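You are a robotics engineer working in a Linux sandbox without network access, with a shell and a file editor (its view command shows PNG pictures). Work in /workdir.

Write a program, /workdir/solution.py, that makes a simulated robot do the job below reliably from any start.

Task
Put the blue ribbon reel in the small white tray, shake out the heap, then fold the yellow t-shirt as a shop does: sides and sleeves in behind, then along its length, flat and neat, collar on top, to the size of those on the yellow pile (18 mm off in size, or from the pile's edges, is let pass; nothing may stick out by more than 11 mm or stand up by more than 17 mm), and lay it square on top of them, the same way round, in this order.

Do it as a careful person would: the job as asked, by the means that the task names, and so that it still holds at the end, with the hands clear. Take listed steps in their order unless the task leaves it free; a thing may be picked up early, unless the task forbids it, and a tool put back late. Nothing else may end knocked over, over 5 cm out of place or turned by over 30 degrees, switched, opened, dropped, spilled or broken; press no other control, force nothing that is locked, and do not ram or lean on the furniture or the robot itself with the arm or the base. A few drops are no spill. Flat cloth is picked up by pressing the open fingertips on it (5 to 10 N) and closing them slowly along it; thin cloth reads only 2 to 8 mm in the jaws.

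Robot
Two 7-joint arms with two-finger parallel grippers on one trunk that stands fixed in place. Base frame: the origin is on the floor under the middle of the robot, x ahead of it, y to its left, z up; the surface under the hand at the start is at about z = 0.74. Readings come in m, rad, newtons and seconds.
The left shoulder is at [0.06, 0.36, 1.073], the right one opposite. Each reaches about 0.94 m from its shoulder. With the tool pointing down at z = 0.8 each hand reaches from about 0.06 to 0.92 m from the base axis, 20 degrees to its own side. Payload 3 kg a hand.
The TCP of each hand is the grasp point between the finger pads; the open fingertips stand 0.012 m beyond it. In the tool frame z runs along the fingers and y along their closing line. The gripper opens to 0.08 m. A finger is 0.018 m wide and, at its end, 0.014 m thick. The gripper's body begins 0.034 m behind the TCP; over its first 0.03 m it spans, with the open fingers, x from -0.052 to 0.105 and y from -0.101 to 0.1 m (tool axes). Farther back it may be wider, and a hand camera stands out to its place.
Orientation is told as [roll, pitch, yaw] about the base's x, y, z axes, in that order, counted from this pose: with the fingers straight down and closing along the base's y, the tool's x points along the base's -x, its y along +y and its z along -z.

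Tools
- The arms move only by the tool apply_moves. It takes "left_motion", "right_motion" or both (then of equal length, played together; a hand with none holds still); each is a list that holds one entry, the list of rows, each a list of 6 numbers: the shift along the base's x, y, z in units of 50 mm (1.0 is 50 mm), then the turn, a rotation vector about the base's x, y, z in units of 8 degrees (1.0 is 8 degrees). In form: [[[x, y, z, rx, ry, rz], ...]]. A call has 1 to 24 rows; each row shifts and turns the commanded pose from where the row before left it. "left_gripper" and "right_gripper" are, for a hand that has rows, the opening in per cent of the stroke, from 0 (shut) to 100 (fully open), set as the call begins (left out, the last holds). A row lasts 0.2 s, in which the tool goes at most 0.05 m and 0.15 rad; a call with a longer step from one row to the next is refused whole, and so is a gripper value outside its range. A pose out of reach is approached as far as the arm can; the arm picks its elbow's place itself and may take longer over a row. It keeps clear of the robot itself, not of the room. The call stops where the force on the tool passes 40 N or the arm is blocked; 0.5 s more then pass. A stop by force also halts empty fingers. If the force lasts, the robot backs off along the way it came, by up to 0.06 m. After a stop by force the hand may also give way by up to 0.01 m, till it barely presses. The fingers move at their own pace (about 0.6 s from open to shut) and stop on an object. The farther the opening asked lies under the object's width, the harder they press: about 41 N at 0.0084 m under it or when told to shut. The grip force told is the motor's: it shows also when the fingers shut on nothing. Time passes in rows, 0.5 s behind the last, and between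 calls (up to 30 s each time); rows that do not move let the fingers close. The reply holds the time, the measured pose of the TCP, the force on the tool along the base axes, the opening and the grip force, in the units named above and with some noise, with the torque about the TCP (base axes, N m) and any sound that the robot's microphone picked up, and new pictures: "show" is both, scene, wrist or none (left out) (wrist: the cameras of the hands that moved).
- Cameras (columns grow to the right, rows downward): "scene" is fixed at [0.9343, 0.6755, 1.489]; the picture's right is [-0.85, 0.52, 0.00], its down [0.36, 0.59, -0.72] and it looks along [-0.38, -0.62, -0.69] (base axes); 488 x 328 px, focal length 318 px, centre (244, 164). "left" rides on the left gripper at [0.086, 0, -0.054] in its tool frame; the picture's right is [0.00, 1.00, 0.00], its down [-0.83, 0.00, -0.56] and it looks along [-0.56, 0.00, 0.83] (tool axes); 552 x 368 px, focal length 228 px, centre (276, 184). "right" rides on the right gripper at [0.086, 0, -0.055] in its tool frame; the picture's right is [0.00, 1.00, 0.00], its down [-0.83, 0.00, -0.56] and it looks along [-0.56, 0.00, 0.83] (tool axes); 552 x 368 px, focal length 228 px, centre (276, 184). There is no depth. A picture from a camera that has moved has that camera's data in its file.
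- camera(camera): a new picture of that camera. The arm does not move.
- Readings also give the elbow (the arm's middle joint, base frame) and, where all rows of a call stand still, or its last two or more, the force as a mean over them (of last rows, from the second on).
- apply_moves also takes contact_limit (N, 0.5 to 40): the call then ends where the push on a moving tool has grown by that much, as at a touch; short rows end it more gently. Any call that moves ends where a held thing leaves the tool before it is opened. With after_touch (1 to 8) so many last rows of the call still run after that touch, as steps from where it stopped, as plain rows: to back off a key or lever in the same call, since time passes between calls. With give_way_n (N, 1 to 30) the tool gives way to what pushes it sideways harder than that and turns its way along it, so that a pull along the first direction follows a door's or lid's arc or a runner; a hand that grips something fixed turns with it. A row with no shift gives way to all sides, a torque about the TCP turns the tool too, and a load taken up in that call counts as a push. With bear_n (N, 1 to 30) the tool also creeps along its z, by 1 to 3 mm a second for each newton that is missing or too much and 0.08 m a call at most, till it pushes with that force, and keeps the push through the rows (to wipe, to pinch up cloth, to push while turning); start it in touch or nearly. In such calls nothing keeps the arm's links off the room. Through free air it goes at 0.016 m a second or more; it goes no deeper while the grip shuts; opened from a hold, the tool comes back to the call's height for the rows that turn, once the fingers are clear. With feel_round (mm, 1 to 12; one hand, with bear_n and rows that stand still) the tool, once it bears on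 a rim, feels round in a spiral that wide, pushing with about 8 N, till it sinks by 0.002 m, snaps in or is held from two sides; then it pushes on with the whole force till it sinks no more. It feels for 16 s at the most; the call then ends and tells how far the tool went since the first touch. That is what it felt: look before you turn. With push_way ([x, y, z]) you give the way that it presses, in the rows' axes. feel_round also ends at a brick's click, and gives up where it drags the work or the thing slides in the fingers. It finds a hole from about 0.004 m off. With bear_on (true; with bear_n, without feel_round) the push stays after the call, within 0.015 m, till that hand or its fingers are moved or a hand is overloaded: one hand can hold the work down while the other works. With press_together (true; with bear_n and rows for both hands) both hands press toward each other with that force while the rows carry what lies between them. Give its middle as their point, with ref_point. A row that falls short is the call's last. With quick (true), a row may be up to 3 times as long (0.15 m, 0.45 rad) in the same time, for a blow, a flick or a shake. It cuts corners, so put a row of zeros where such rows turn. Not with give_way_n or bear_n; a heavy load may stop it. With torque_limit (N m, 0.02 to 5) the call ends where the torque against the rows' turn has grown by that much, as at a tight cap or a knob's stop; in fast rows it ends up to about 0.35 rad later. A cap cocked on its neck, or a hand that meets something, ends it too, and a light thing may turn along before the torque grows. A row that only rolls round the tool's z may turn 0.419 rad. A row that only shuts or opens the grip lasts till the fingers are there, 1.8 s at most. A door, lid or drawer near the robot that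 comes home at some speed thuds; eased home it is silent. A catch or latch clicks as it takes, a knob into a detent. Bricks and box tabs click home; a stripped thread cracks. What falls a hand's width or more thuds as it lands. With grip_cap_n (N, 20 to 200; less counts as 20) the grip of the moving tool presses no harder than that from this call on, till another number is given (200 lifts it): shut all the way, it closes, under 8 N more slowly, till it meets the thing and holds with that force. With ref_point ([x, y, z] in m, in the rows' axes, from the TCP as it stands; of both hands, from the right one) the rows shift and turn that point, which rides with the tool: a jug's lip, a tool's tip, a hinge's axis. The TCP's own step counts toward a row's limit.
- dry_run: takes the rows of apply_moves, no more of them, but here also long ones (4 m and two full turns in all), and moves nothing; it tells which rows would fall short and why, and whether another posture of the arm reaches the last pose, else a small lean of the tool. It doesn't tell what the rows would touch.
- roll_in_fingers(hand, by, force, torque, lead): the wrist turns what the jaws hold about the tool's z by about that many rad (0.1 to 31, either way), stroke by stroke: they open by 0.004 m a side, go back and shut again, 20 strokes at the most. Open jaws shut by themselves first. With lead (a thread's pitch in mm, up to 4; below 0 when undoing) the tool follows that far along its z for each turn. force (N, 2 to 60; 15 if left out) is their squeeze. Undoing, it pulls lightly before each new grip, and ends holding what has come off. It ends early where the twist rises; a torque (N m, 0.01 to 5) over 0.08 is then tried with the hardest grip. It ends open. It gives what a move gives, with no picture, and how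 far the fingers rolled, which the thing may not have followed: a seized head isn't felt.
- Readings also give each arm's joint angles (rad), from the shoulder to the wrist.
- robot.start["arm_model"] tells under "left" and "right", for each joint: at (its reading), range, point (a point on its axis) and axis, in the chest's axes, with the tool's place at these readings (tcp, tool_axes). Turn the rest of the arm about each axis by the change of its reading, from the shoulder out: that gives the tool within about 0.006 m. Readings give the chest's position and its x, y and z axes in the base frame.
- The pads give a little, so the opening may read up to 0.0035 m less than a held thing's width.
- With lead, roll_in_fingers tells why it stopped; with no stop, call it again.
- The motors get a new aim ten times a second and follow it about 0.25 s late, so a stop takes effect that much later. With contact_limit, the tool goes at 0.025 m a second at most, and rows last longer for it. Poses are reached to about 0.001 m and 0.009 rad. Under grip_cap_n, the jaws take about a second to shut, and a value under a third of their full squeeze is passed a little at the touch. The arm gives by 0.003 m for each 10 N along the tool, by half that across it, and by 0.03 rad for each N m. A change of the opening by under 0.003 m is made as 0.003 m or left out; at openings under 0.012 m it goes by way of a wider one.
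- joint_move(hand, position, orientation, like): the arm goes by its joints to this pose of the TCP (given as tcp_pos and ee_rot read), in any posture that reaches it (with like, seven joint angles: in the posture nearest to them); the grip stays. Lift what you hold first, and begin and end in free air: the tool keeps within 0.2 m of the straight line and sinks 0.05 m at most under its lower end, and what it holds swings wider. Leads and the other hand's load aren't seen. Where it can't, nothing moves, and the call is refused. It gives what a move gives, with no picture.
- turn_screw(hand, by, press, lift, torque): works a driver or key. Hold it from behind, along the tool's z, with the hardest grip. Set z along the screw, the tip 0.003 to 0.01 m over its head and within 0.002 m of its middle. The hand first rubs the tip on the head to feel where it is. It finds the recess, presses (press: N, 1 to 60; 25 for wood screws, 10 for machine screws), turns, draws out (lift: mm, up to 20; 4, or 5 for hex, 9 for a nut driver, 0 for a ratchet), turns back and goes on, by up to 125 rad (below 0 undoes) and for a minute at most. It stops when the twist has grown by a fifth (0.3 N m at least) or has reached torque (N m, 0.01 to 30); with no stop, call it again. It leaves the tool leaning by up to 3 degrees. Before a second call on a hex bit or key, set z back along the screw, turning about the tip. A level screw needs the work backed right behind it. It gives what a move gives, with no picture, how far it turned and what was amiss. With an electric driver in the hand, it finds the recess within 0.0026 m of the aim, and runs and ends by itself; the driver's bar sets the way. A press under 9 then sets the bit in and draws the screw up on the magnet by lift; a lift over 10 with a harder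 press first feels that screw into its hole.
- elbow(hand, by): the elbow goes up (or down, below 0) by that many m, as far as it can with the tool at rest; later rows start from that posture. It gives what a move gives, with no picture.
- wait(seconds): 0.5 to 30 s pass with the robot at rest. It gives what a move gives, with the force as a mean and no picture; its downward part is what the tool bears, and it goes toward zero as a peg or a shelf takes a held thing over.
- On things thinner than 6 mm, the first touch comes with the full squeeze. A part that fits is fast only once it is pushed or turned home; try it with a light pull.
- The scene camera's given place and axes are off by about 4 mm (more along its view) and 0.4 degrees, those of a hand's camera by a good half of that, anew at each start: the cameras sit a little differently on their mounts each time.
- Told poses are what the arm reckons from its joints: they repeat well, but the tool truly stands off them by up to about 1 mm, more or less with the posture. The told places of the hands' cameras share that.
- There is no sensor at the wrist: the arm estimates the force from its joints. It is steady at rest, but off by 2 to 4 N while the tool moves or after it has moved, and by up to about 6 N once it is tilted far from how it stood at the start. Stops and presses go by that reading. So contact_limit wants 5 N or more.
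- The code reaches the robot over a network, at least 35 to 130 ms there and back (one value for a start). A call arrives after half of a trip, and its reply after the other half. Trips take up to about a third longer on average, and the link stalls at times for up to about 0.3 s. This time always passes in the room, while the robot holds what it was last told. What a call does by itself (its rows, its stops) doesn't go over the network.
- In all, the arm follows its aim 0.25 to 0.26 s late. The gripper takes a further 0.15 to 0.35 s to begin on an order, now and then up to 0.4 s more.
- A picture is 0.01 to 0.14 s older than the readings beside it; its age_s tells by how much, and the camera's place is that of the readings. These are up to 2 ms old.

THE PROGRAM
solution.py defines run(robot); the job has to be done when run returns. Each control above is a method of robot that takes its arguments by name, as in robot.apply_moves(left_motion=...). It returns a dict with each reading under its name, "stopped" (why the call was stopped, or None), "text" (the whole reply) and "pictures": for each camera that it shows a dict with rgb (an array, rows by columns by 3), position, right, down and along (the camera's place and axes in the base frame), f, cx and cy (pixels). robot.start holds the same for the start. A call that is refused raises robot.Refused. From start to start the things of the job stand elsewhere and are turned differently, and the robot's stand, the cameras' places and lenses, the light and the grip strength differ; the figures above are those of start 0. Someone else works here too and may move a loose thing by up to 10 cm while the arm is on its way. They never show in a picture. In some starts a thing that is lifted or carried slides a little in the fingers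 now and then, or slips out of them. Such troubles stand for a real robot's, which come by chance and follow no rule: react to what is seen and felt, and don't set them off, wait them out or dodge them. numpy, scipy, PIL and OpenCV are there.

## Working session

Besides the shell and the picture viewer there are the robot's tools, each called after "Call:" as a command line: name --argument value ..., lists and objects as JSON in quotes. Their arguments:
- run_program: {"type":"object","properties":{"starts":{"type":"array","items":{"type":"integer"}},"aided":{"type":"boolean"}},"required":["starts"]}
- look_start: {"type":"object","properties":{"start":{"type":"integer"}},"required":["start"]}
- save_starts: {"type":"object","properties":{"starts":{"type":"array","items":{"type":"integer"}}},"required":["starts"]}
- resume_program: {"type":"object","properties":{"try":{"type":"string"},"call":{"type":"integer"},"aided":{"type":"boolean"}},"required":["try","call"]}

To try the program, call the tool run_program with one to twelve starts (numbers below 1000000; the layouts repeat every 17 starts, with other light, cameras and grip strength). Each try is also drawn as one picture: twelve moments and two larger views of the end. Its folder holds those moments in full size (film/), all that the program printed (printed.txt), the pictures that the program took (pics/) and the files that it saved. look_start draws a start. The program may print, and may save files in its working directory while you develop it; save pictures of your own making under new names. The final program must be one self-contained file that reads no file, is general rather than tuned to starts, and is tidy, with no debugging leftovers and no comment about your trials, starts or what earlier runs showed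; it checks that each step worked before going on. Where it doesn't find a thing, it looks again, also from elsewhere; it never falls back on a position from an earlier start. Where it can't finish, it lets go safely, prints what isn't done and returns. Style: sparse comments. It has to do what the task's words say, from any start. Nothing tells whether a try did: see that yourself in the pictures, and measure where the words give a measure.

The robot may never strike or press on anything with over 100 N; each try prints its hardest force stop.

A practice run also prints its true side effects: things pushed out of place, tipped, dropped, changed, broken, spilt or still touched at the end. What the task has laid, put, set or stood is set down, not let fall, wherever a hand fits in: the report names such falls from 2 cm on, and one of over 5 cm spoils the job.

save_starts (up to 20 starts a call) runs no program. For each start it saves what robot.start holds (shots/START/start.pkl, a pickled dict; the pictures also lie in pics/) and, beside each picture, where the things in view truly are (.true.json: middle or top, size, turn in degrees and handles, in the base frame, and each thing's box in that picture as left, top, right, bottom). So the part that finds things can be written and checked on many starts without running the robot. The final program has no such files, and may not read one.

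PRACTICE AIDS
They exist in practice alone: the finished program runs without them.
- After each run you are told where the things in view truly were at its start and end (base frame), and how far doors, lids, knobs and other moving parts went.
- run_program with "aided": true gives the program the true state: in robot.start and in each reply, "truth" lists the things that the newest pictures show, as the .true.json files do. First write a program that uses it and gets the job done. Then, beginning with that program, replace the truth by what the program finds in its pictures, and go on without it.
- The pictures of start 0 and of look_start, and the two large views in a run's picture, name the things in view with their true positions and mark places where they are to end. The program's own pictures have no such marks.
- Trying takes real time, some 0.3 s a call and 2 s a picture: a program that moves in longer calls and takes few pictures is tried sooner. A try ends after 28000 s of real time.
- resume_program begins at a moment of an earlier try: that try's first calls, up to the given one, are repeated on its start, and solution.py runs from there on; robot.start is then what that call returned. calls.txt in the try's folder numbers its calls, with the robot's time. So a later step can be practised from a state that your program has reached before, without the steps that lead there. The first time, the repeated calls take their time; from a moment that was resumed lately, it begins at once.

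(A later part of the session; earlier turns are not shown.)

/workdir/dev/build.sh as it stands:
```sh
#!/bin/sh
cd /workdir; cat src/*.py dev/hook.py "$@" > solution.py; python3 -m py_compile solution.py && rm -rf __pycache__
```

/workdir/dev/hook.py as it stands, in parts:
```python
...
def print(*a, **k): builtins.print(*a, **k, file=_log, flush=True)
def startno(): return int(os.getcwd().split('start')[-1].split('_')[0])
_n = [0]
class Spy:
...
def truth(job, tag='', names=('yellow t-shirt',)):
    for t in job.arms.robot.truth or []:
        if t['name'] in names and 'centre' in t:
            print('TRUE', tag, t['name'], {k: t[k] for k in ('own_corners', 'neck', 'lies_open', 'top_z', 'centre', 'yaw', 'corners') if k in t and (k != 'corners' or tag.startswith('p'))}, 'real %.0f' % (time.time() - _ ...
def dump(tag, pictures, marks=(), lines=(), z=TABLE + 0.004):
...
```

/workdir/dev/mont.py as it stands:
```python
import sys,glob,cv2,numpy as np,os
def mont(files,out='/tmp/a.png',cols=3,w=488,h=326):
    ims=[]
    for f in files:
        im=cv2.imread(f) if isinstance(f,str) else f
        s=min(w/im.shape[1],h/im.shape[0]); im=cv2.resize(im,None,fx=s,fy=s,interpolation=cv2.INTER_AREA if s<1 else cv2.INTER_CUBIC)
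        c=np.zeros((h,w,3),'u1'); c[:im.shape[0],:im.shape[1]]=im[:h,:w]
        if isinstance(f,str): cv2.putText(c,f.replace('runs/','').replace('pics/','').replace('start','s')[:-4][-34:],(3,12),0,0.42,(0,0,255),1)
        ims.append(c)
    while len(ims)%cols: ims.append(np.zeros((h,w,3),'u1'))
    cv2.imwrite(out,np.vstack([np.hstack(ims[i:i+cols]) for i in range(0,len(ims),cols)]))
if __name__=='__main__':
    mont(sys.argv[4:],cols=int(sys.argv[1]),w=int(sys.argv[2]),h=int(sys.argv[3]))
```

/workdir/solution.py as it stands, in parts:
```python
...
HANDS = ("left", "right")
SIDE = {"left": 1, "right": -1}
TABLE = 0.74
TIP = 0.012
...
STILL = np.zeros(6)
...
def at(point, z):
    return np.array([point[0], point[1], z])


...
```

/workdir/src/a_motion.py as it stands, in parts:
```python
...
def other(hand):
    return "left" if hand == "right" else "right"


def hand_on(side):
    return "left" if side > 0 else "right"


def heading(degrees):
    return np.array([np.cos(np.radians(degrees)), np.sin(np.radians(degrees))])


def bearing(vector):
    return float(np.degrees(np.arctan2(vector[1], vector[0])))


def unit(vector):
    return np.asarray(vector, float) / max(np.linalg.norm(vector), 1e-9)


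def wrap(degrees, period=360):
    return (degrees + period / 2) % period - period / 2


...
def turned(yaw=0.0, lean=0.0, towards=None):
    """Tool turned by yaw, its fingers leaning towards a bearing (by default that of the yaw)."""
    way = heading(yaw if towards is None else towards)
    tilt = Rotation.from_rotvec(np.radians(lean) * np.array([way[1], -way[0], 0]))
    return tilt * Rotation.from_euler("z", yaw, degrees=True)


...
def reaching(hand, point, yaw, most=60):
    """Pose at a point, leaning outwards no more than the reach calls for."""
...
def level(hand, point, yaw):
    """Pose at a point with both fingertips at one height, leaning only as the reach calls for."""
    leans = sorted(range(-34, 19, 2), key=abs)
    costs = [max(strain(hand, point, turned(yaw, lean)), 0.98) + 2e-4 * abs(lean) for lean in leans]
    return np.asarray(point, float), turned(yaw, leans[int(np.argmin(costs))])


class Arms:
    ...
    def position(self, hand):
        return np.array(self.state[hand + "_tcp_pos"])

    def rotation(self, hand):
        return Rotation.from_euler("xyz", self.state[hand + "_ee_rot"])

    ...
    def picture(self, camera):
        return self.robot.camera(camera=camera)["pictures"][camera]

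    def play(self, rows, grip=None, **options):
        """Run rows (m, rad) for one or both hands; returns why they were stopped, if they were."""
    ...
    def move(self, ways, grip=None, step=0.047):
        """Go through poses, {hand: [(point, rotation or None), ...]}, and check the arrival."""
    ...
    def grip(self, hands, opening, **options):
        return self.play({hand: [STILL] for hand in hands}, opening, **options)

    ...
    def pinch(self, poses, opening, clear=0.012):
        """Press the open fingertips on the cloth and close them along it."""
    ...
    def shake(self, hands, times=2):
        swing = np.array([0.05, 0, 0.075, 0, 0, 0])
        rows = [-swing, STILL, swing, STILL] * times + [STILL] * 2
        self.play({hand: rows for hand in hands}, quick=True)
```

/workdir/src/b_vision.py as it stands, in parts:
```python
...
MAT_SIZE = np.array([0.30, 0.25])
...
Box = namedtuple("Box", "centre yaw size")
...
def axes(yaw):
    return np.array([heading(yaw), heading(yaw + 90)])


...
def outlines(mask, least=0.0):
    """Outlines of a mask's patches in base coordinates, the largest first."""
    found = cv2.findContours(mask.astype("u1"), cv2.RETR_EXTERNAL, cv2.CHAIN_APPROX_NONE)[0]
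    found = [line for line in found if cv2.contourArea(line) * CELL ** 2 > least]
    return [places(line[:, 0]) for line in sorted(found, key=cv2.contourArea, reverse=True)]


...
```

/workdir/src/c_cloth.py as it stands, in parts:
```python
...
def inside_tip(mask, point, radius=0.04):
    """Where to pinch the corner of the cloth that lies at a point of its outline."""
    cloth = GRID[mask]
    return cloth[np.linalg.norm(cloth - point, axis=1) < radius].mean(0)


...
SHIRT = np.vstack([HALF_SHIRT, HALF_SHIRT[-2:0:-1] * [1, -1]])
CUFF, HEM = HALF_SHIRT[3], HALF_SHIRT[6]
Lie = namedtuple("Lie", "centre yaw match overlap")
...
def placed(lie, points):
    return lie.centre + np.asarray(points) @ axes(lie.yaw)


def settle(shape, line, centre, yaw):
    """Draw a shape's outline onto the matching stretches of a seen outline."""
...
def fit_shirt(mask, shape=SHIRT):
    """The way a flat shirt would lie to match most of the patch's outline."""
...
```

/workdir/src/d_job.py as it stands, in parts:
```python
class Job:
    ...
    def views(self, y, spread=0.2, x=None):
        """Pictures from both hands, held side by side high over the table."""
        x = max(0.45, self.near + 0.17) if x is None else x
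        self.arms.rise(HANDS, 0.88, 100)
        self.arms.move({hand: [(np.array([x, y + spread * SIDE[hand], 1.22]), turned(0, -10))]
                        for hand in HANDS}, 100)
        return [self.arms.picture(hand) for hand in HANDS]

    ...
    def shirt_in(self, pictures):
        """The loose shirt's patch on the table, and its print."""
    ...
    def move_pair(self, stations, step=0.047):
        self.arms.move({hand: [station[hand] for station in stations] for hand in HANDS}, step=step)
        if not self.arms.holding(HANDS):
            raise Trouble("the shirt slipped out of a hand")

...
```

View /tmp/a.png

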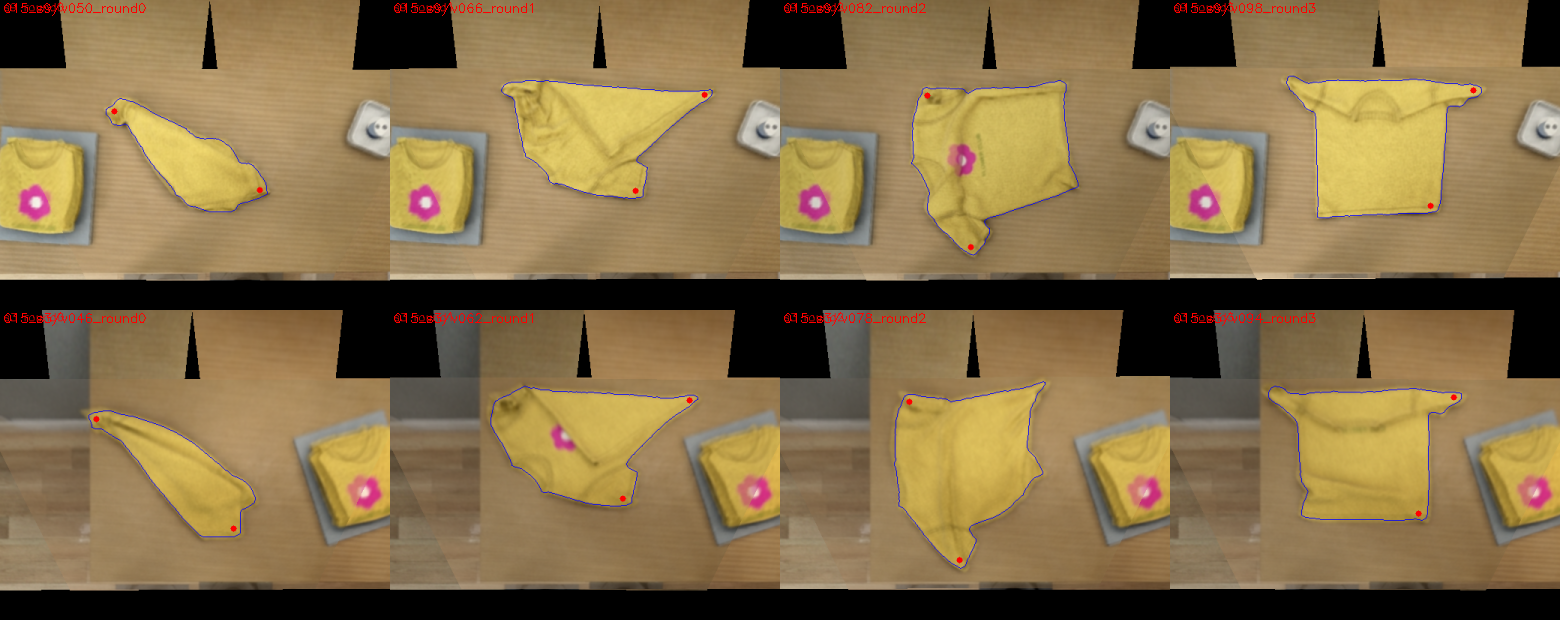

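```bash
cd /workdir; ls runs/010_start13 runs/010_start13/pics runs/009_start13/pics runs/008_start13/pics; sed -n '/^def run/,$p' runs/010_start13/solution.py; cat runs/010_start13/log.txt | cut -c1-260 | tail -40
```

```text
runs/008_start13/pics:
090_right.json
090_right.png
097_left.json
097_left.png
099_left.json
099_left.png
100_scene.json
100_scene.png
102_left.json
102_left.png
109_left.json
109_left.png
111_left.json
111_left.png
112_scene.json
112_scene.png
114_left.json
114_left.png
117_right.json
117_right.png
122_right.json
122_right.png
124_right.json
124_right.png
125_scene.json
125_scene.png
127_right.json
127_right.png
132_right.json
132_right.png
135_right.json
135_right.png
136_scene.json
136_scene.png
138_right.json
138_right.png
141_right.json
141_right.png

runs/009_start13/pics:
090_right.json
090_right.png
096_left.json
096_left.png
099_left.json
099_left.png
101_left.json
101_left.png
103_left.json
103_left.png
107_right.json
107_right.png
111_right.json
111_right.png
114_right.json
114_right.png
116_right.json
116_right.png
118_right.json
118_right.png
121_right.json
121_right.png

runs/010_start13:
calls.txt
film
film.png
log.txt
pics
printed.txt
solution.py

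runs/010_start13/pics:
090_right.json
090_right.png
096_left.json
096_left.png
098_left.json
098_left.png
102_left.json
102_left.png
108_right.json
108_right.png
110_right.json
110_right.png
114_right.json
114_right.png
116_right.json
116_right.png
122_left.json
122_left.png
124_left.json
124_left.png
127_left.json
127_left.png
133_right.json
133_right.png
135_right.json
135_right.png
139_right.json
139_right.png
141_right.json
141_right.png
147_left.json
147_left.png
148_right.json
148_right.png
151_left.json
151_left.png
152_right.json
152_right.png
153_scene.json
153_scene.png
155_left.json
155_left.png
156_right.json
156_right.png
161_right.json
161_right.png
162_scene.json
162_scene.png
def run(robot):
    b=Bot(robot)
    if 'left_tcp_pos' not in b.last: b.last=robot.wait(seconds=0.5)
    yc=-0.188; vf=0.1075
    path(b,right=[([0.6,-0.5,0.95],rpy())],left=[([0.78,-0.02,0.9],ry(-18))])
    side(b,'left',1,[0.805,-0.028],yc+0.043,ry(-19),0.04,R1=rx(8)*ry(-25),zend=0.77,opening=36)
    path(b,left=[([0.55,0.02,0.88],rpy())],right=[([0.7,-0.42,0.9],rpy())])
    side(b,'right',-1,[0.825,-0.345],yc-0.043,rpy(),0.04,zend=0.768,opening=36)
    top(b,'corners')
    path(b,right=[([0.5,-0.5,0.95],rpy())],left=[([0.49,0.01,0.9],rpy())])
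    side(b,'left',1,[0.47,0.016],yc+2*vf-0.204,rx(3),0.062)
    path(b,left=[([0.45,0.15,0.9],rpy())],right=[([0.48,-0.42,0.9],rpy())])
    side(b,'right',-1,[0.47,-0.385],yc-2*vf+0.197,rpy(),0.062,zend=0.776)
    top(b,'strip'); print(b.shirt())
    Rl=rx(-8)*rpy(0,0,-90); Rr=rx(8)*rpy(0,0,90)
    path(b,left=[([0.42,yc+0.12,0.9],Rl)],right=[([0.42,yc-0.12,0.9],Rr)])
    pinch2(b,{'left':([0.396,yc+0.085],Rl),'right':([0.396,yc-0.085],Rr)},48)
    def at(x,z,t=0): return {'left':([x,yc+0.085,z],ry(t)*Rl),'right':([x,yc-0.085,z],ry(t)*Rr)}
    def both(*w,**k): return path(b,**{h:[a[h] for a in w] for h in HANDS},**k)
    both(at(0.39,0.775),at(0.31,0.78),step=0.025); b.say('back'); tr(b)
    both(at(0.36,0.86),at(0.50,0.93),step=0.03); b.say('half'); tr(b); b.cam('left'); b.cam('right'); b.cam('scene')
    both(at(0.62,0.89,5),at(0.70,0.82,10),at(0.73,0.785,10),step=0.03); b.say('over'); tr(b); b.cam('left'); b.cam('right')
    b.grip(left=45,right=45)
    both(at(0.745,0.79,5),at(0.745,0.87,0),step=0.025)
    top(b,'packet'); print(b.shirt()); b.cam('scene')
pressed | t=119.9 | l [0.8055, -0.0283, 0.7578] rot [ -0. -19.   0.] F [-1.1, -1.1, 1.2] gap 0.0292 | r [0.6006, -0.498, 0.9499] rot [0. 0. 0.] F [0.1, 0.9, -0.8] gap 0.0403
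pinched | t=121.4 | l [0.8071, -0.0289, 0.7569] rot [ -0. -19.   0.] F [-1.7, 0.1, 6.9] gap 0.0034 | r [0.6004, -0.498, 0.95] rot [0. 0. 0.] F [0.0, 1.0, -0.6] gap 0.0403
SHORT left 0.093 0.17 ['time: 122.6', 'left hand out of reach, approached as far as the arm can: row 3 (row 3: the arm is stretched; short by 0.015 m and 0.0 rad)', 'stops so far: 1, the hardest at 50 N']
folded | t=122.6 | l [0.8045, -0.0537, 0.7863] rot [  0. -19.   0.] F [0.2, -0.4, 0.8] gap 0.0034 | r [0.6006, -0.4981, 0.9498] rot [0. 0. 0.] F [-0.5, 1.0, -0.8] gap 0.0403
SHORT left 0.142 0.0 ['time: 124.7', 'left hand out of reach, approached as far as the arm can: row 1 (row 1: the arm is stretched; short by 0.02 m and 0.035 rad)', 'stops so far: 1, the hardest at 50 N']
pressed | t=131.4 | l [0.5497, 0.0206, 0.8802] rot [-0.  0.  0.] F [-0.5, -0.2, 0.9] gap 0.0283 | r [0.8254, -0.3451, 0.7567] rot [-0. -0.  0.] F [1.2, 0.1, 2.0] gap 0.0283
pinched | t=133.2 | l [0.5496, 0.0207, 0.8803] rot [-0.  0.  0.] F [-0.6, -0.1, 0.9] gap 0.0283 | r [0.8258, -0.3447, 0.7555] rot [ 0. -0.  0.] F [-0.9, 0.3, 7.1] gap 0.0021
folded | t=135.9 | l [0.5496, 0.0206, 0.8803] rot [-0.  0.  0.] F [-0.9, -1.1, 1.5] gap 0.0283 | r [0.8247, -0.2314, 0.7653] rot [-18.   0.  -0.] F [-1.8, 0.8, 1.9] gap 0.0021
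corners | t=141.2 | l [0.5005, 0.2002, 0.9801] rot [-0.  0.  0.] F [-1.2, 0.0, 0.7] gap 0.0283 | r [0.6194, -0.1989, 1.1488] rot [ 0. 18. -0.] F [-0.1, 1.5, 0.7] gap 0.0798
corners {'own_corners': [[0.846, -0.235, 0.753], [0.833, -0.019, 0.744], [0.465, -0.019, 0.741], [0.533, -0.356, 0.741]], 'neck': [0.371, -0.195, 0.742], 'lies_open': 0.83} real 180
pressed | t=146.7 | l [0.4697, 0.0161, 0.7589] rot [ 3.  0. -0.] F [0.1, 0.8, 4.8] gap 0.0323 | r [0.4998, -0.501, 0.9499] rot [-0.  0.  0.] F [-0.2, 0.8, -0.5] gap 0.0798
pinched | t=148.4 | l [0.47, 0.016, 0.7576] rot [ 3. -0. -0.] F [-1.6, 0.7, 6.2] gap 0.0021 | r [0.4997, -0.5011, 0.9499] rot [-0.  0.  0.] F [-0.3, 0.8, -0.4] gap 0.0798
folded | t=151.3 | l [0.4696, -0.1765, 0.7707] rot [21. -0. -0.] F [-1.2, -0.2, 1.2] gap 0.0023 | r [0.4997, -0.5011, 0.9499] rot [-0.  0.  0.] F [0.7, 0.3, -0.2] gap 0.0798
pressed | t=158.9 | l [0.4506, 0.1508, 0.8998] rot [-0.  0. -0.] F [-1.2, -0.1, 2.0] gap 0.0283 | r [0.4698, -0.3844, 0.7556] rot [ 0.  0. -0.] F [-0.2, 1.2, 1.6] gap 0.0321
pinched | t=160.5 | l [0.4504, 0.1509, 0.8999] rot [-0.  0. -0.] F [-1.4, 0.0, 2.3] gap 0.0283 | r [0.4698, -0.3841, 0.7552] rot [ 0. -0. -0.] F [-1.3, 1.5, 6.9] gap 0.0021
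folded | t=163.3 | l [0.4503, 0.1506, 0.9] rot [ 0.  0. -0.] F [-1.6, -0.1, 0.8] gap 0.0283 | r [0.4704, -0.2071, 0.7723] rot [-18.   0.  -0.] F [-1.3, 0.0, 1.8] gap 0.0021
strip | t=168.2 | l [0.4999, 0.2002, 0.9797] rot [-0.  0. -0.] F [-0.8, -1.6, 0.6] gap 0.0283 | r [0.6204, -0.2003, 1.1502] rot [ 0. 18. -0.] F [-0.9, 1.4, -0.1] gap 0.0798
strip {'own_corners': [[0.838, -0.229, 0.753], [0.812, -0.047, 0.766], [0.459, -0.133, 0.763], [0.503, -0.253, 0.777]], 'neck': [0.375, -0.196, 0.742], 'lies_open': 0.58} real 286
{'name': 'yellow t-shirt', 'centre': [0.59, -0.187, 0.748], 'corners': [[0.374, -0.094, 0.744], [0.392, -0.284, 0.749], [0.849, -0.281, 0.751], [0.819, -0.04, 0.754]], 'top_z': 0.783, 'own_corners': [[0.838, -0.229, 0.753], [0.812, -0.047, 0.766], [0.459, -0.1
pressed | t=174.3 | l [0.3958, -0.1045, 0.7573] rot [  0.  -8. -90.] F [-1.6, 2.4, 6.6] gap 0.0380 | r [0.3962, -0.2728, 0.7572] rot [ 0. -8. 90.] F [0.0, 1.3, 3.6] gap 0.0382
pinched | t=176.3 | l [0.397, -0.1048, 0.7575] rot [  0.  -8. -90.] F [1.6, 0.4, 7.4] gap 0.0053 | r [0.3966, -0.2719, 0.7575] rot [-0. -8. 90.] F [-0.9, 1.1, 8.7] gap 0.0021
back | t=178.5 | l [0.3088, -0.103, 0.777] rot [ -0.  -8. -90.] F [-1.6, -1.3, 0.7] gap 0.0050 | r [0.31, -0.2739, 0.7774] rot [ 0. -8. 90.] F [1.6, 0.6, -0.7] gap 0.0021
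 {'own_corners': [[0.744, -0.214, 0.755], [0.716, -0.039, 0.765], [0.357, -0.129, 0.766], [0.396, -0.254, 0.779]], 'neck': [0.29, -0.196, 0.764], 'lies_open': 0.57} real 343
SHORT left 0.222 0.01 ['time: 179.3', "right hand out of reach, approached as far as the arm can: row 1 (row 1: the arm would meet the robot's body; short by 0.024 m and 0.0 rad)", 'stops so far: 1, the hardest at 50 N']
SHORT right 0.244 0.01 ['time: 179.3', "right hand out of reach, approached as far as the arm can: row 1 (row 1: the arm would meet the robot's body; short by 0.024 m and 0.0 rad)", 'stops so far: 1, the hardest at 50 N']
half | t=179.3 | l [0.3215, -0.1015, 0.7978] rot [ -0.  -8. -90.] F [-1.3, -0.8, 0.2] gap 0.0050 | r [0.3098, -0.2737, 0.7775] rot [ 0. -8. 90.] F [1.2, 0.6, -0.8] gap 0.0021
 {'own_corners': [[0.744, -0.214, 0.755], [0.715, -0.038, 0.765], [0.365, -0.127, 0.769], [0.397, -0.254, 0.779]], 'neck': [0.298, -0.195, 0.776], 'lies_open': 0.56} real 349
SHORT left 0.382 0.16 ['time: 180.2', "right hand out of reach, approached as far as the arm can: row 1 (row 1: the arm would meet the robot's body; short by 0.019 m and 0.0 rad)", 'stops so far: 1, the hardest at 50 N']
SHORT right 0.409 0.16 ['time: 180.2', "right hand out of reach, approached as far as the arm can: row 1 (row 1: the arm would meet the robot's body; short by 0.019 m and 0.0 rad)", 'stops so far: 1, the hardest at 50 N']
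over | t=180.2 | l [0.3486, -0.102, 0.8063] rot [ -1.  -8. -90.] F [-1.8, -0.5, 0.8] gap 0.0050 | r [0.3207, -0.2733, 0.7815] rot [ 1. -8. 90.] F [-0.4, 1.4, 0.7] gap 0.0021
 {'own_corners': [[0.744, -0.215, 0.755], [0.715, -0.037, 0.766], [0.378, -0.129, 0.768], [0.401, -0.252, 0.779]], 'neck': [0.317, -0.194, 0.783], 'lies_open': 0.54} real 361
SHORT left 0.084 0.08 ['time: 186.1', 'left hand out of reach, approached as far as the arm can: row 16 (row 16: the arm is stretched; short by 0.004 m and 0.0 rad)', 'stops so far: 1, the hardest at 50 N']
SHORT right 0.084 0.08 ['time: 186.1', 'left hand out of reach, approached as far as the arm can: row 16 (row 16: the arm is stretched; short by 0.004 m and 0.0 rad)', 'stops so far: 1, the hardest at 50 N']
packet | t=190.4 | l [0.5013, 0.2006, 0.9797] rot [ -5.  -8. -89.] F [-1.1, 1.3, -0.3] gap 0.0361 | r [0.6208, -0.1994, 1.1492] rot [ 0. 18.  0.] F [-0.9, -0.2, -0.1] gap 0.0800
packet {'own_corners': [[0.744, -0.215, 0.755], [0.715, -0.037, 0.766], [0.36, -0.127, 0.762], [0.401, -0.252, 0.779]], 'neck': [0.289, -0.202, 0.731], 'lies_open': 0.58} real 394
{'name': 'yellow t-shirt', 'centre': [0.492, -0.181, 0.747], 'corners': [[0.279, -0.099, 0.739], [0.298, -0.285, 0.753], [0.758, -0.265, 0.755], [0.722, -0.03, 0.754]], 'top_z': 0.784, 'own_corners': [[0.744, -0.215, 0.755], [0.715, -0.037, 0.766], [0.36, -0.1
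```

```bash
cd /workdir; P=runs/010_start13/pics; python3 dev/mont.py 3 520 346 $P/090_right.png $P/116_right.png $P/141_right.png $P/153_scene.png $P/147_left.png $P/148_right.png; grep -h "'name': 'yellow" runs/010_start13/log.txt | head -1
```

```text
{'name': 'yellow t-shirt', 'centre': [0.59, -0.187, 0.748], 'corners': [[0.374, -0.094, 0.744], [0.392, -0.284, 0.749], [0.849, -0.281, 0.751], [0.819, -0.04, 0.754]], 'top_z': 0.783, 'own_corners': [[0.838, -0.229, 0.753], [0.812, -0.047, 0.766], [0.459, -0.133, 0.763], [0.503, -0.253, 0.777]], 'lies_open': 0.58, 'neck': [0.375, -0.196, 0.742]}
```

View /tmp/a.png

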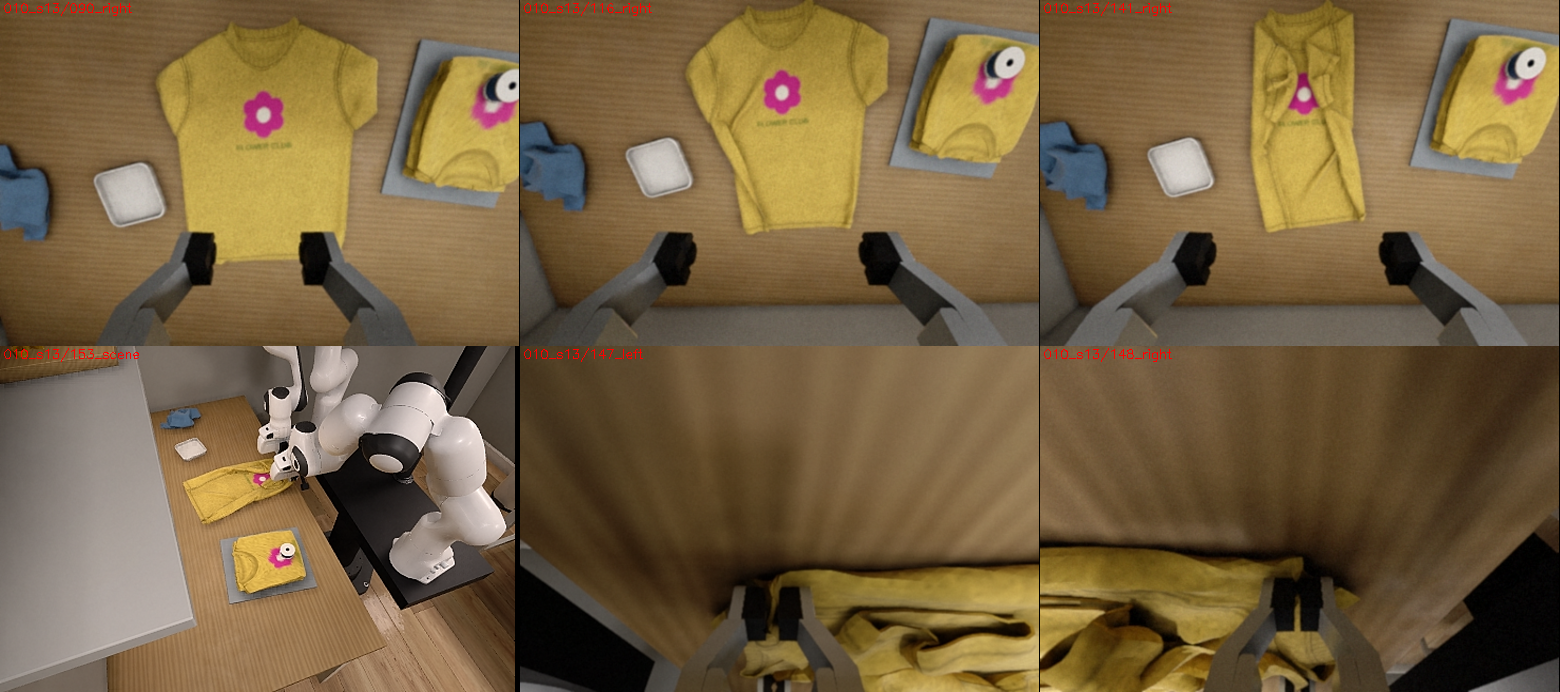

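```bash
cd /workdir; cat > dev/e16.py <<'EOF'
def run(robot):
    job = Job(Spy(robot)); arms = job.arms
    def rows(ways):
        now = {h: (arms.position(h), arms.rotation(h)) for h in ways}; out = {}
        for h, way in ways.items():
            p, r = now[h]; rr = []
            for q, s in way:
                rr.append((np.r_[q - p, (s * r.inv()).as_rotvec()] / ([0.05] * 3 + [np.radians(8)] * 3)).tolist()); p, r = q, s
            out[h + '_motion'] = [rr]
        return out
    first = True
    for far in HANDS:
      s = SIDE[far]; near = other(far)
      for farturn in (0, 180):
        arms.move({h: [(np.array([0.48, 0.22 * SIDE[h], 1.0]), turned(0))] for h in HANDS})
        if farturn:
            arms.move({far: [(np.array([0.52, 0.15 * s, 1.0]), turned(-90 * s)), (np.array([0.58, 0.1 * s, 1.0]), turned(-160 * s))]})
        arms.move({far: [(np.array([0.62, 0.08 * s, 0.95]), None)], near: [(np.array([0.38, -0.1 * s, 0.95]), None)]})
        for c in (0.42, 0.5):
          for skew in (0, 20):
            for v in (0, 10):
              res = []
              for sign in (-1, 1):
                ways = {far: [], near: []}
                for t, z in [(0, 0.9)] + [(sign * k * 0.04, 0.76) for k in range(0, 9)]:
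                    mid = np.array([c, 0]) + t * heading(90 * s + skew * s)
                    ways[far].append((at(mid + 0.085 * heading(skew * s), z), turned(skew * s - farturn * s * 0.97, v, skew * s + 180)))
                    ways[near].append((at(mid - 0.085 * heading(skew * s), z), turned(skew * s, v, skew * s)))
                r = robot.dry_run(**rows(ways))
                if first: print(r['text']); first = False
                res.append(' | '.join(l[:150] for l in r['text'].split('\n') if 'row' in l))
              print(far, farturn, c, skew, v, '\n    cross:', res[0], '\n    own  :', res[1])
        arms.move({far: [(np.array([0.58, 0.2 * s, 1.0]), None)], near: [(np.array([0.42, -0.25 * s, 1.0]), None)]})
        if farturn: arms.move({far: [(np.array([0.52, 0.2 * s, 1.0]), turned(-90 * s))]})
EOF
dev/build.sh dev/e16.py
```

```text
(no output)
```

Call:
run_program --starts '[9]'

```text
start 9: the program ran to its end; ended at 46 s after 81 calls; force stops 0; side effects: none; picture: runs/016_start9/film.png
truly, at the start (base frame, m): blue ribbon reel middle [0.393, 0.111, 0.8], turned -94.0 degrees; small white tray top [0.628, -0.473, 0.744], turned -113.0 degrees; yellow t-shirt middle [0.504, -0.203, 0.776], its own corners (two of the hem, then the upper outer ends) [[0.431, -0.199, 0.743], [0.516, -0.181, 0.76], [0.52, -0.304, 0.741], [0.45, -0.126, 0.741]], the middle of its top edge [0.597, -0.251, 0.742], 17% lying open; folded yellow t-shirt middle [0.459, 0.105, 0.779], turned -94.0 degrees; grey pile mat middle [0.463, 0.105, 0.744], turned -94.0 degrees; small white tray middle [0.628, -0.473, 0.75], turned -113.0 degrees; blue linen napkin middle [0.627, -0.76, 0.76], its own corners [[0.615, -0.762, 0.741], [0.555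, -0.816, 0.741], [0.644, -0.792, 0.787], [0.743, -0.737, 0.741]], 16% lying open
truly, at the end (base frame, m): blue ribbon reel middle [0.393, 0.111, 0.8], turned -94.0 degrees; small white tray top [0.628, -0.473, 0.744], turned -113.0 degrees; yellow t-shirt middle [0.504, -0.203, 0.776], its own corners (two of the hem, then the upper outer ends) [[0.431, -0.199, 0.743], [0.516, -0.181, 0.76], [0.52, -0.304, 0.741], [0.45, -0.126, 0.741]], the middle of its top edge [0.597, -0.251, 0.742], 17% lying open; folded yellow t-shirt middle [0.459, 0.105, 0.779], turned -94.0 degrees; folded yellow t-shirt middle [0.465, 0.103, 0.758], turned -95.0 degrees; grey pile mat middle [0.463, 0.105, 0.744], turned -94.0 degrees; small white tray middle [0.628, -0.473, 0.75], turned -113.0 degrees
```

```bash
cd /workdir; grep -v '#' runs/016_start9/log.txt | cut -c1-330
```

```text
left hand would fall short: row 9, 10 (row 9: the arm would meet the other arm; short by 0.013 m and 0.0 rad; no clear posture reaches the last pose from here)
left 0 0.42 0 0 
    cross: left hand would fall short: row 9, 10 (row 9: the arm would meet the other arm; short by 0.013 m and 0.0 rad; no clear posture reaches the last pose f 
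    own  : right hand would fall short: row 6, 7, 8, 9, 10 (row 6: the arm would meet the other arm; short by 0.014 m and 0.0 rad; another posture of the arm rea
left 0 0.42 0 10 
    cross: left hand would fall short: row 10 (row 10: the arm is stretched; short by 0.04 m and 0.0 rad; no clear posture reaches the last pose from here) 
    own  : every row is in reach
left 0 0.42 20 0 
    cross: left hand would fall short: row 10 (row 10: the arm is stretched; short by 0.042 m and 0.0 rad; no clear posture reaches the last pose from here) 
    own  : every row is in reach
left 0 0.42 20 10 
    cross: left hand would fall short: row 9, 10 (row 9: the arm is stretched; short by 0.015 m and 0.0 rad; no clear posture reaches the last pose from here) 
    own  : every row is in reach
left 0 0.5 0 0 
    cross: left hand would fall short: row 9, 10 (row 9: the arm is stretched; short by 0.038 m and 0.0 rad; no clear posture reaches the last pose from here) 
    own  : every row is in reach
left 0 0.5 0 10 
    cross: left hand would fall short: row 8, 9, 10 (row 8: the arm is stretched; short by 0.028 m and 0.0 rad; no clear posture reaches the last pose from here) 
    own  : every row is in reach
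left 0 0.5 20 0 
    cross: left hand would fall short: row 8, 9, 10 (row 8: the arm is stretched; short by 0.028 m and 0.0 rad; no clear posture reaches the last pose from here) 
    own  : every row is in reach
left 0 0.5 20 10 
    cross: left hand would fall short: row 8, 9, 10 (row 8: the arm is stretched; short by 0.042 m and 0.0 rad; no clear posture reaches the last pose from here) 
    own  : every row is in reach
left 180 0.42 0 0 
    cross: left hand would fall short: row 9, 10 (row 9: the arm would meet the other arm; short by 0.013 m and 0.0 rad; no clear posture reaches the last pose f 
    own  : right hand would fall short: row 6, 7, 8, 9, 10 (row 6: the arm would meet the other arm; short by 0.023 m and 0.0 rad; another posture of the arm rea
left 180 0.42 0 10 
    cross: left hand would fall short: row 10 (row 10: the arm is stretched; short by 0.041 m and 0.0 rad; no clear posture reaches the last pose from here) 
    own  : every row is in reach
left 180 0.42 20 0 
    cross: left hand would fall short: row 10 (row 10: the arm is stretched; short by 0.042 m and 0.0 rad; no clear posture reaches the last pose from here) 
    own  : every row is in reach
left 180 0.42 20 10 
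    cross: left hand would fall short: row 9, 10 (row 9: the arm is stretched; short by 0.016 m and 0.0 rad; no clear posture reaches the last pose from here) 
    own  : every row is in reach
left 180 0.5 0 0 
    cross: left hand would fall short: row 9, 10 (row 9: the arm is stretched; short by 0.039 m and 0.0 rad; no clear posture reaches the last pose from here) 
    own  : every row is in reach
left 180 0.5 0 10 
    cross: left hand would fall short: row 8, 9, 10 (row 8: the arm is stretched; short by 0.03 m and 0.0 rad; no clear posture reaches the last pose from here) 
    own  : every row is in reach
left 180 0.5 20 0 
    cross: left hand would fall short: row 8, 9, 10 (row 8: the arm would meet the other arm; short by 0.035 m and 0.0 rad; no clear posture reaches the last pos 
    own  : every row is in reach
left 180 0.5 20 10 
    cross: left hand would fall short: row 7, 8, 9, 10 (row 7: the arm is stretched; short by 0.003 m and 0.0 rad; no clear posture reaches the last pose from he 
    own  : every row is in reach
right 0 0.42 0 0 
    cross: right hand would fall short: row 9, 10 (row 9: the arm would meet the other arm; short by 0.004 m and 0.0 rad; no clear posture reaches the last pose  
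    own  : left hand would fall short: row 6, 7, 8, 9, 10 (row 6: the arm would meet the other arm; short by 0.023 m and 0.0 rad; another posture of the arm reac | right hand would fall short: row 6 (row 6: the arm would meet the other arm; short by 0.021 m and 0.0 rad; another posture of the arm reaches the last
right 0 0.42 0 10 
    cross: right hand would fall short: row 10 (row 10: the arm is stretched; short by 0.041 m and 0.0 rad; no clear posture reaches the last pose from here) 
    own  : every row is in reach
right 0 0.42 20 0 
    cross: right hand would fall short: row 10 (row 10: the arm is stretched; short by 0.042 m and 0.0 rad; no clear posture reaches the last pose from here) 
    own  : left hand would fall short: row 1 (row 1: the arm would meet the other arm; short by 0.012 m and 0.035 rad; another posture of the arm reaches the las
right 0 0.42 20 10 
    cross: right hand would fall short: row 9, 10 (row 9: the arm is stretched; short by 0.016 m and 0.0 rad; no clear posture reaches the last pose from here) 
    own  : every row is in reach
right 0 0.5 0 0 
    cross: right hand would fall short: row 9, 10 (row 9: the arm is stretched; short by 0.038 m and 0.0 rad; no clear posture reaches the last pose from here) 
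    own  : left hand would fall short: row 1 (row 1: the arm would meet the other arm; short by 0.031 m and 0.0 rad; another posture of the arm reaches the last 
right 0 0.5 0 10 
    cross: right hand would fall short: row 8, 9, 10 (row 8: the arm is stretched; short by 0.029 m and 0.0 rad; no clear posture reaches the last pose from here 
    own  : every row is in reach
right 0 0.5 20 0 
    cross: right hand would fall short: row 8, 9, 10 (row 8: the arm is stretched; short by 0.026 m and 0.0 rad; no clear posture reaches the last pose from here 
    own  : left hand would fall short: row 1 (row 1: the arm would meet the other arm; short by 0.012 m and 0.035 rad; another posture of the arm reaches the las
right 0 0.5 20 10 
    cross: right hand would fall short: row 8, 9, 10 (row 8: the arm is stretched; short by 0.043 m and 0.0 rad; no clear posture reaches the last pose from here 
    own  : every row is in reach
right 180 0.42 0 0 
    cross: right hand would fall short: row 9, 10 (row 9: the arm would meet the other arm; short by 0.004 m and 0.0 rad; no clear posture reaches the last pose  
    own  : left hand would fall short: row 6, 7, 8, 9, 10 (row 6: the arm would meet the other arm; short by 0.023 m and 0.0 rad; another posture of the arm reac | right hand would fall short: row 6 (row 6: the arm would meet the other arm; short by 0.021 m and 0.0 rad; another posture of the arm reaches the last
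right 180 0.42 0 10 
    cross: right hand would fall short: row 10 (row 10: the arm is stretched; short by 0.04 m and 0.0 rad; no clear posture reaches the last pose from here) 
    own  : every row is in reach
right 180 0.42 20 0 
    cross: right hand would fall short: row 10 (row 10: the arm is stretched; short by 0.041 m and 0.0 rad; no clear posture reaches the last pose from here) 
    own  : left hand would fall short: row 1 (row 1: the arm would meet the other arm; short by 0.012 m and 0.052 rad; another posture of the arm reaches the las
right 180 0.42 20 10 
    cross: right hand would fall short: row 9, 10 (row 9: the arm is stretched; short by 0.015 m and 0.0 rad; no clear posture reaches the last pose from here) 
    own  : every row is in reach
right 180 0.5 0 0 
    cross: right hand would fall short: row 9, 10 (row 9: the arm is stretched; short by 0.038 m and 0.0 rad; no clear posture reaches the last pose from here) 
    own  : left hand would fall short: row 1 (row 1: the arm would meet the other arm; short by 0.031 m and 0.0 rad; another posture of the arm reaches the last 
right 180 0.5 0 10 
    cross: right hand would fall short: row 8, 9, 10 (row 8: the arm is stretched; short by 0.028 m and 0.0 rad; no clear posture reaches the last pose from here 
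    own  : every row is in reach
right 180 0.5 20 0 
    cross: right hand would fall short: row 8, 9, 10 (row 8: the arm is stretched; short by 0.026 m and 0.0 rad; no clear posture reaches the last pose from here 
    own  : left hand would fall short: row 1 (row 1: the arm would meet the other arm; short by 0.012 m and 0.052 rad; another posture of the arm reaches the las
right 180 0.5 20 10 
    cross: right hand would fall short: row 8, 9, 10 (row 8: the arm is stretched; short by 0.042 m and 0.0 rad; no clear posture reaches the last pose from here 
    own  : every row is in reach
```

```bash
cd /workdir; cat > dev/x1.py <<'EOF'
GRIPS = np.array([[0.103, 0.243], [-0.22, 0.152]])
HALF = 0.1075

def resume(robot):
    job = Job(Spy(robot))
    if startno() == 9:
        job.near, job.left, job.zone = 0.252, 0.534, -0.04
        job.mat = Box(np.array([0.48, 0.396]), -4, MAT_SIZE)
    else:
        job.near, job.left, job.zone = 0.25, 0.282, 0.0
        job.mat = Box(np.array([0.535, -0.428]), 18, MAT_SIZE)
    job.pile = Box(job.mat.centre, job.mat.yaw, np.array([0.244, 0.215]))
    return job

def look(job, tag, shape=SHIRT, x=None, spread=0.2):
    pictures = job.views(job.zone, spread, x)
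    mask, pink = job.shirt_in(pictures)
    lie = fit_shirt(mask, shape)
    truth(job, 'p ' + tag); print(tag, lie, 'pink', pink.sum())
    dump(tag, pictures, lines=[placed(lie, shape)])
    return mask, pink, lie

def corner(mask, lie, point, direction, inset):
    line = outlines(mask)[0]
    guess, way = placed(lie, point), unit(np.array(direction) @ axes(lie.yaw))
    tip = line[np.argmax(line @ way - 0.5 * np.linalg.norm(line - guess, axis=1))]
    return tip + inset * unit(inside_tip(mask, tip) - tip)

def side_spots(mask, lie, s):
    return [corner(mask, lie, CUFF * [1, s], [0.1, s], 0.022), corner(mask, lie, HEM * [1, s], [-1, s], 0.024)]

def take_side(job, mask, lie, s, opening=40):
    spots = side_spots(mask, lie, s)
    collar = 1 if heading(lie.yaw)[1] > 0 else -1
    hands = [hand_on(collar), hand_on(-collar)]
    skew = wrap(lie.yaw - 90 * collar)
    poses = {h: level(h, at(p, TABLE + TIP), skew - 90 * SIDE[h]) for h, p in zip(hands, spots)}
    job.arms.move({h: [(at(p, 0.98), r)] for h, (p, r) in poses.items()}, opening)
    job.arms.pinch(poses, opening, clear=0.016)
    return hands, collar, spots

def station(job, hands, collar, x, z, slope, way, reach=True):
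    """cuff at x,z; hem lower by the width difference, along slope (90 hanging, 0 flat)"""
    out = {}
    for h, (a, b) in zip(hands, GRIPS):
        d = GRIPS[0, 1] - b
        p = np.array([x - way * d * np.cos(np.radians(slope)), job.zone + collar * a, z - d * np.sin(np.radians(slope))])
        out[h] = reaching(h, p, -90 * SIDE[h])
    return out

def lift_side(job, hands, collar):
    arms = job.arms
    top = station(job, hands, collar, job.near + 0.14, 1.30, 90, 1)
    now = {h: arms.position(h) for h in hands}
    sts = []
    for part, zp in ((0, 0.2), (0.3, 0.5), (0.65, 0.78), (1, 1)):
        sts.append({h: reaching(h, at(now[h] + (top[h][0] - now[h]) * part, now[h][2] + (top[h][0][2] - now[h][2]) * zp), -90 * SIDE[h]) for h in hands})
    job.move_pair(sts)
    arms.shake(HANDS)

def lay_side(job, hands, collar, end, way):
    first = end - way * 0.53
    if way > 0: first = max(first, 0.25)
    job.move_pair([station(job, hands, collar, first, 1.28, 90, way)])
    job.arms.play({h: [STILL] * 4 for h in HANDS})
    sts = [station(job, hands, collar, first + (end - first) * p, 1.28 + (0.772 - 1.28) * p, sl, way) for p, sl in ((0.25, 90), (0.5, 80), (0.75, 60), (0.9, 25), (1, 0))]
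    job.move_pair(sts, 0.04)

def let_go(job, way, opening=45, rise=0.06):
    arms = job.arms
    arms.grip(HANDS, opening)
    arms.move({h: [(arms.position(h) + at(way * 0.012, 0.006), None), (arms.position(h) + at(way * 0.02, rise), None)] for h in HANDS}, step=0.025)

def fold_side(job, hands, line, inward, apex=(0.75, 0.85), short=0.0):
    """fold held points over a line through `line` point, normal `inward`"""
    arms = job.arms; ways = {}
    for h, k in zip(hands, apex):
        p = arms.position(h)[:2]; r = (line - p) @ inward
        yaw = bearing(inward) - 90 * SIDE[h]; yaw = wrap(yaw + 90 * SIDE[h], 180) - 90 * SIDE[h]
        way = []
        for t in np.radians([20, 45, 70, 90, 110, 135, 160, 180]):
            q = p + inward * (r - r * np.cos(t) - short * t / np.pi)
            z = 0.756 + (0.770 - 0.756) * t / np.pi + k * r * np.sin(t)
            way.append((at(q, z), turned(yaw, 20 * max(0, t / np.pi * 1.5 - 0.5), bearing(-inward))))
        ways[h] = way
    arms.move(ways, step=0.025)
    arms.picture('scene')
    let_go(job, inward, 40)

def folded(shape, s):
    keep = shape.copy()
    keep[:, 1] = s * np.minimum(s * keep[:, 1], HALF)
    return keep
EOF
cat > dev/e17.py <<'EOF'
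def run(robot):
    job = resume(robot); arms = job.arms; _n[0] += 82 if startno() == 9 else 78
    try:
        mask, pink, lie = look(job, 'begin')
        s = -1 if heading(lie.yaw + 90)[0] > 0 else 1
        hands, collar, spots = take_side(job, mask, lie, s); print(spots)
        lift_side(job, hands, collar); arms.picture('scene')
        way = 1 if pink.sum() > 100 else -1
        lay_side(job, hands, collar, 0.79 if way > 0 else 0.285, way)
        let_go(job, np.array([way, 0.0]))
        mask, pink, lie = look(job, 'laid')
        s = -1 if heading(lie.yaw + 90)[0] > 0 else 1
        shape = SHIRT
        for side in (s, -s):
            hands, collar, spots = take_side(job, mask, lie, side); print(spots)
            fold_side(job, hands, placed(lie, [0, side * HALF]), -side * heading(lie.yaw + 90), short=0.01)
            shape = folded(shape, side)
            mask, pink, lie2 = look(job, 'side%d' % side, shape)
            c, y, m = settle(shape, outlines(mask)[0], lie.centre, lie.yaw); lie = Lie(c, y, m, 0); print(lie)
    except Trouble as t:
        print('TROUBLE', t); arms.picture('scene')
EOF
dev/build.sh dev/x1.py dev/e17.py
```

```text
(no output)
```

Call:
resume_program --try "015_start9" --call 82 --aided true

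```text
start 9: the program ran to its end; ended at 267 s after 44 calls; force stops 0; side effects: tee board was pushed out of place; picture: runs/017_start9/film.png
truly, at the start (base frame, m): blue ribbon reel middle [0.393, 0.111, 0.8], turned -94.0 degrees; small white tray top [0.628, -0.473, 0.744], turned -113.0 degrees; yellow t-shirt middle [0.504, -0.203, 0.776], its own corners (two of the hem, then the upper outer ends) [[0.431, -0.199, 0.743], [0.516, -0.181, 0.76], [0.52, -0.304, 0.741], [0.45, -0.126, 0.741]], the middle of its top edge [0.597, -0.251, 0.742], 17% lying open; folded yellow t-shirt middle [0.459, 0.105, 0.779], turned -94.0 degrees; grey pile mat middle [0.463, 0.105, 0.744], turned -94.0 degrees; small white tray middle [0.628, -0.473, 0.75], turned -113.0 degrees; blue linen napkin middle [0.627, -0.76, 0.76], its own corners [[0.615, -0.762, 0.741], [0.555, -0.816, 0.741], [0.644, -0.792, 0.787], [0.743, -0.737, 0.741]], 16% lying open
truly, at the end (base frame, m): blue ribbon reel middle [0.629, -0.476, 0.755], turned -156.0 degrees; small white tray top [0.628, -0.473, 0.744], turned -113.0 degrees; yellow t-shirt middle [0.554, -0.051, 0.75], its own corners (two of the hem, then the upper outer ends) [[0.611, -0.277, 0.754], [0.432, -0.283, 0.748], [0.53, 0.02, 0.75], [0.539, 0.046, 0.755]], the middle of its top edge [0.538, 0.142, 0.742], 52% lying open
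```

```bash
cd /workdir; R=$(ls -d runs/* | tail -1); echo $R; grep -v '#' $R/log.txt | cut -c1-420; python3 dev/mont.py 3 520 410 $R/v*.png $R/pics/*scene.png
```

```text
runs/017_start9
TRUE p begin yellow t-shirt {'own_corners': [[0.482, -0.274, 0.751], [0.745, -0.242, 0.751], [0.715, 0.115, 0.757], [0.304, 0.016, 0.741]], 'neck': [0.496, 0.14, 0.742], 'lies_open': 0.77, 'top_z': 0.783, 'centre': [0.566, -0.027, 0.748], 'corners': [[0.306, 0.026, 0.749], [0.473, -0.27, 0.756], [0.76, -0.236, 0.746], [0.732, 0.141, 0.759]]} real 749
begin Lie(centre=array([ 0.57384119, -0.0614332 ]), yaw=np.float64(95.08178910917081), match=np.float64(0.5016835016835017), overlap=np.float64(0.8077840466033668)) pink 588
[array([0.32381299, 0.0111376 ]), array([ 0.4925674 , -0.25445168])]
TRUE p laid yellow t-shirt {'own_corners': [[0.707, -0.279, 0.752], [0.415, -0.289, 0.755], [0.315, 0.016, 0.744], [0.778, 0.039, 0.767]], 'neck': [0.543, 0.13, 0.744], 'lies_open': 0.83, 'top_z': 0.777, 'centre': [0.558, -0.051, 0.747], 'corners': [[0.409, -0.284, 0.763], [0.717, -0.274, 0.748], [0.799, 0.052, 0.752], [0.389, 0.105, 0.75]]} real 906
laid Lie(centre=array([ 0.55725236, -0.08348534]), yaw=np.float64(90.58095614050308), match=np.float64(0.6397306397306397), overlap=np.float64(0.8687239213168875)) pink 0
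[array([0.31992109, 0.01413832]), array([ 0.43220107, -0.27533278])]
TRUE p side1 yellow t-shirt {'own_corners': [[0.716, -0.28, 0.75], [0.431, -0.283, 0.748], [0.533, 0.017, 0.763], [0.775, 0.038, 0.767]], 'neck': [0.539, 0.131, 0.744], 'lies_open': 0.67, 'top_z': 0.786, 'centre': [0.578, -0.052, 0.749], 'corners': [[0.431, -0.283, 0.748], [0.716, -0.28, 0.75], [0.796, 0.052, 0.751], [0.489, 0.161, 0.742]]} real 1044
side1 Lie(centre=array([ 0.55512228, -0.05408235]), yaw=np.float64(87.72805826763448), match=np.float64(0.7954545454545454), overlap=np.float64(0.859421905823827)) pink 0
Lie(centre=array([ 0.55460215, -0.07034621]), yaw=np.float64(88.36478587618024), match=np.float64(0.6666666666666666), overlap=0)
[array([0.7900149 , 0.03080945]), array([ 0.70653911, -0.2636435 ])]
TRUE p side-1 yellow t-shirt {'own_corners': [[0.611, -0.277, 0.754], [0.432, -0.283, 0.748], [0.53, 0.02, 0.75], [0.539, 0.046, 0.755]], 'neck': [0.538, 0.142, 0.742], 'lies_open': 0.52, 'top_z': 0.786, 'centre': [0.554, -0.051, 0.75], 'corners': [[0.46, 0.142, 0.747], [0.432, -0.283, 0.748], [0.662, -0.281, 0.749], [0.645, 0.128, 0.756]]} real 1167
side-1 Lie(centre=array([ 0.55749406, -0.05557423]), yaw=np.float64(90.0230944635482), match=np.float64(0.8275862068965517), overlap=np.float64(0.886660250240616)) pink 0
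Lie(centre=array([ 0.55751029, -0.05531553]), yaw=np.float64(90.16415228144041), match=np.float64(0.8275862068965517), overlap=0)
```

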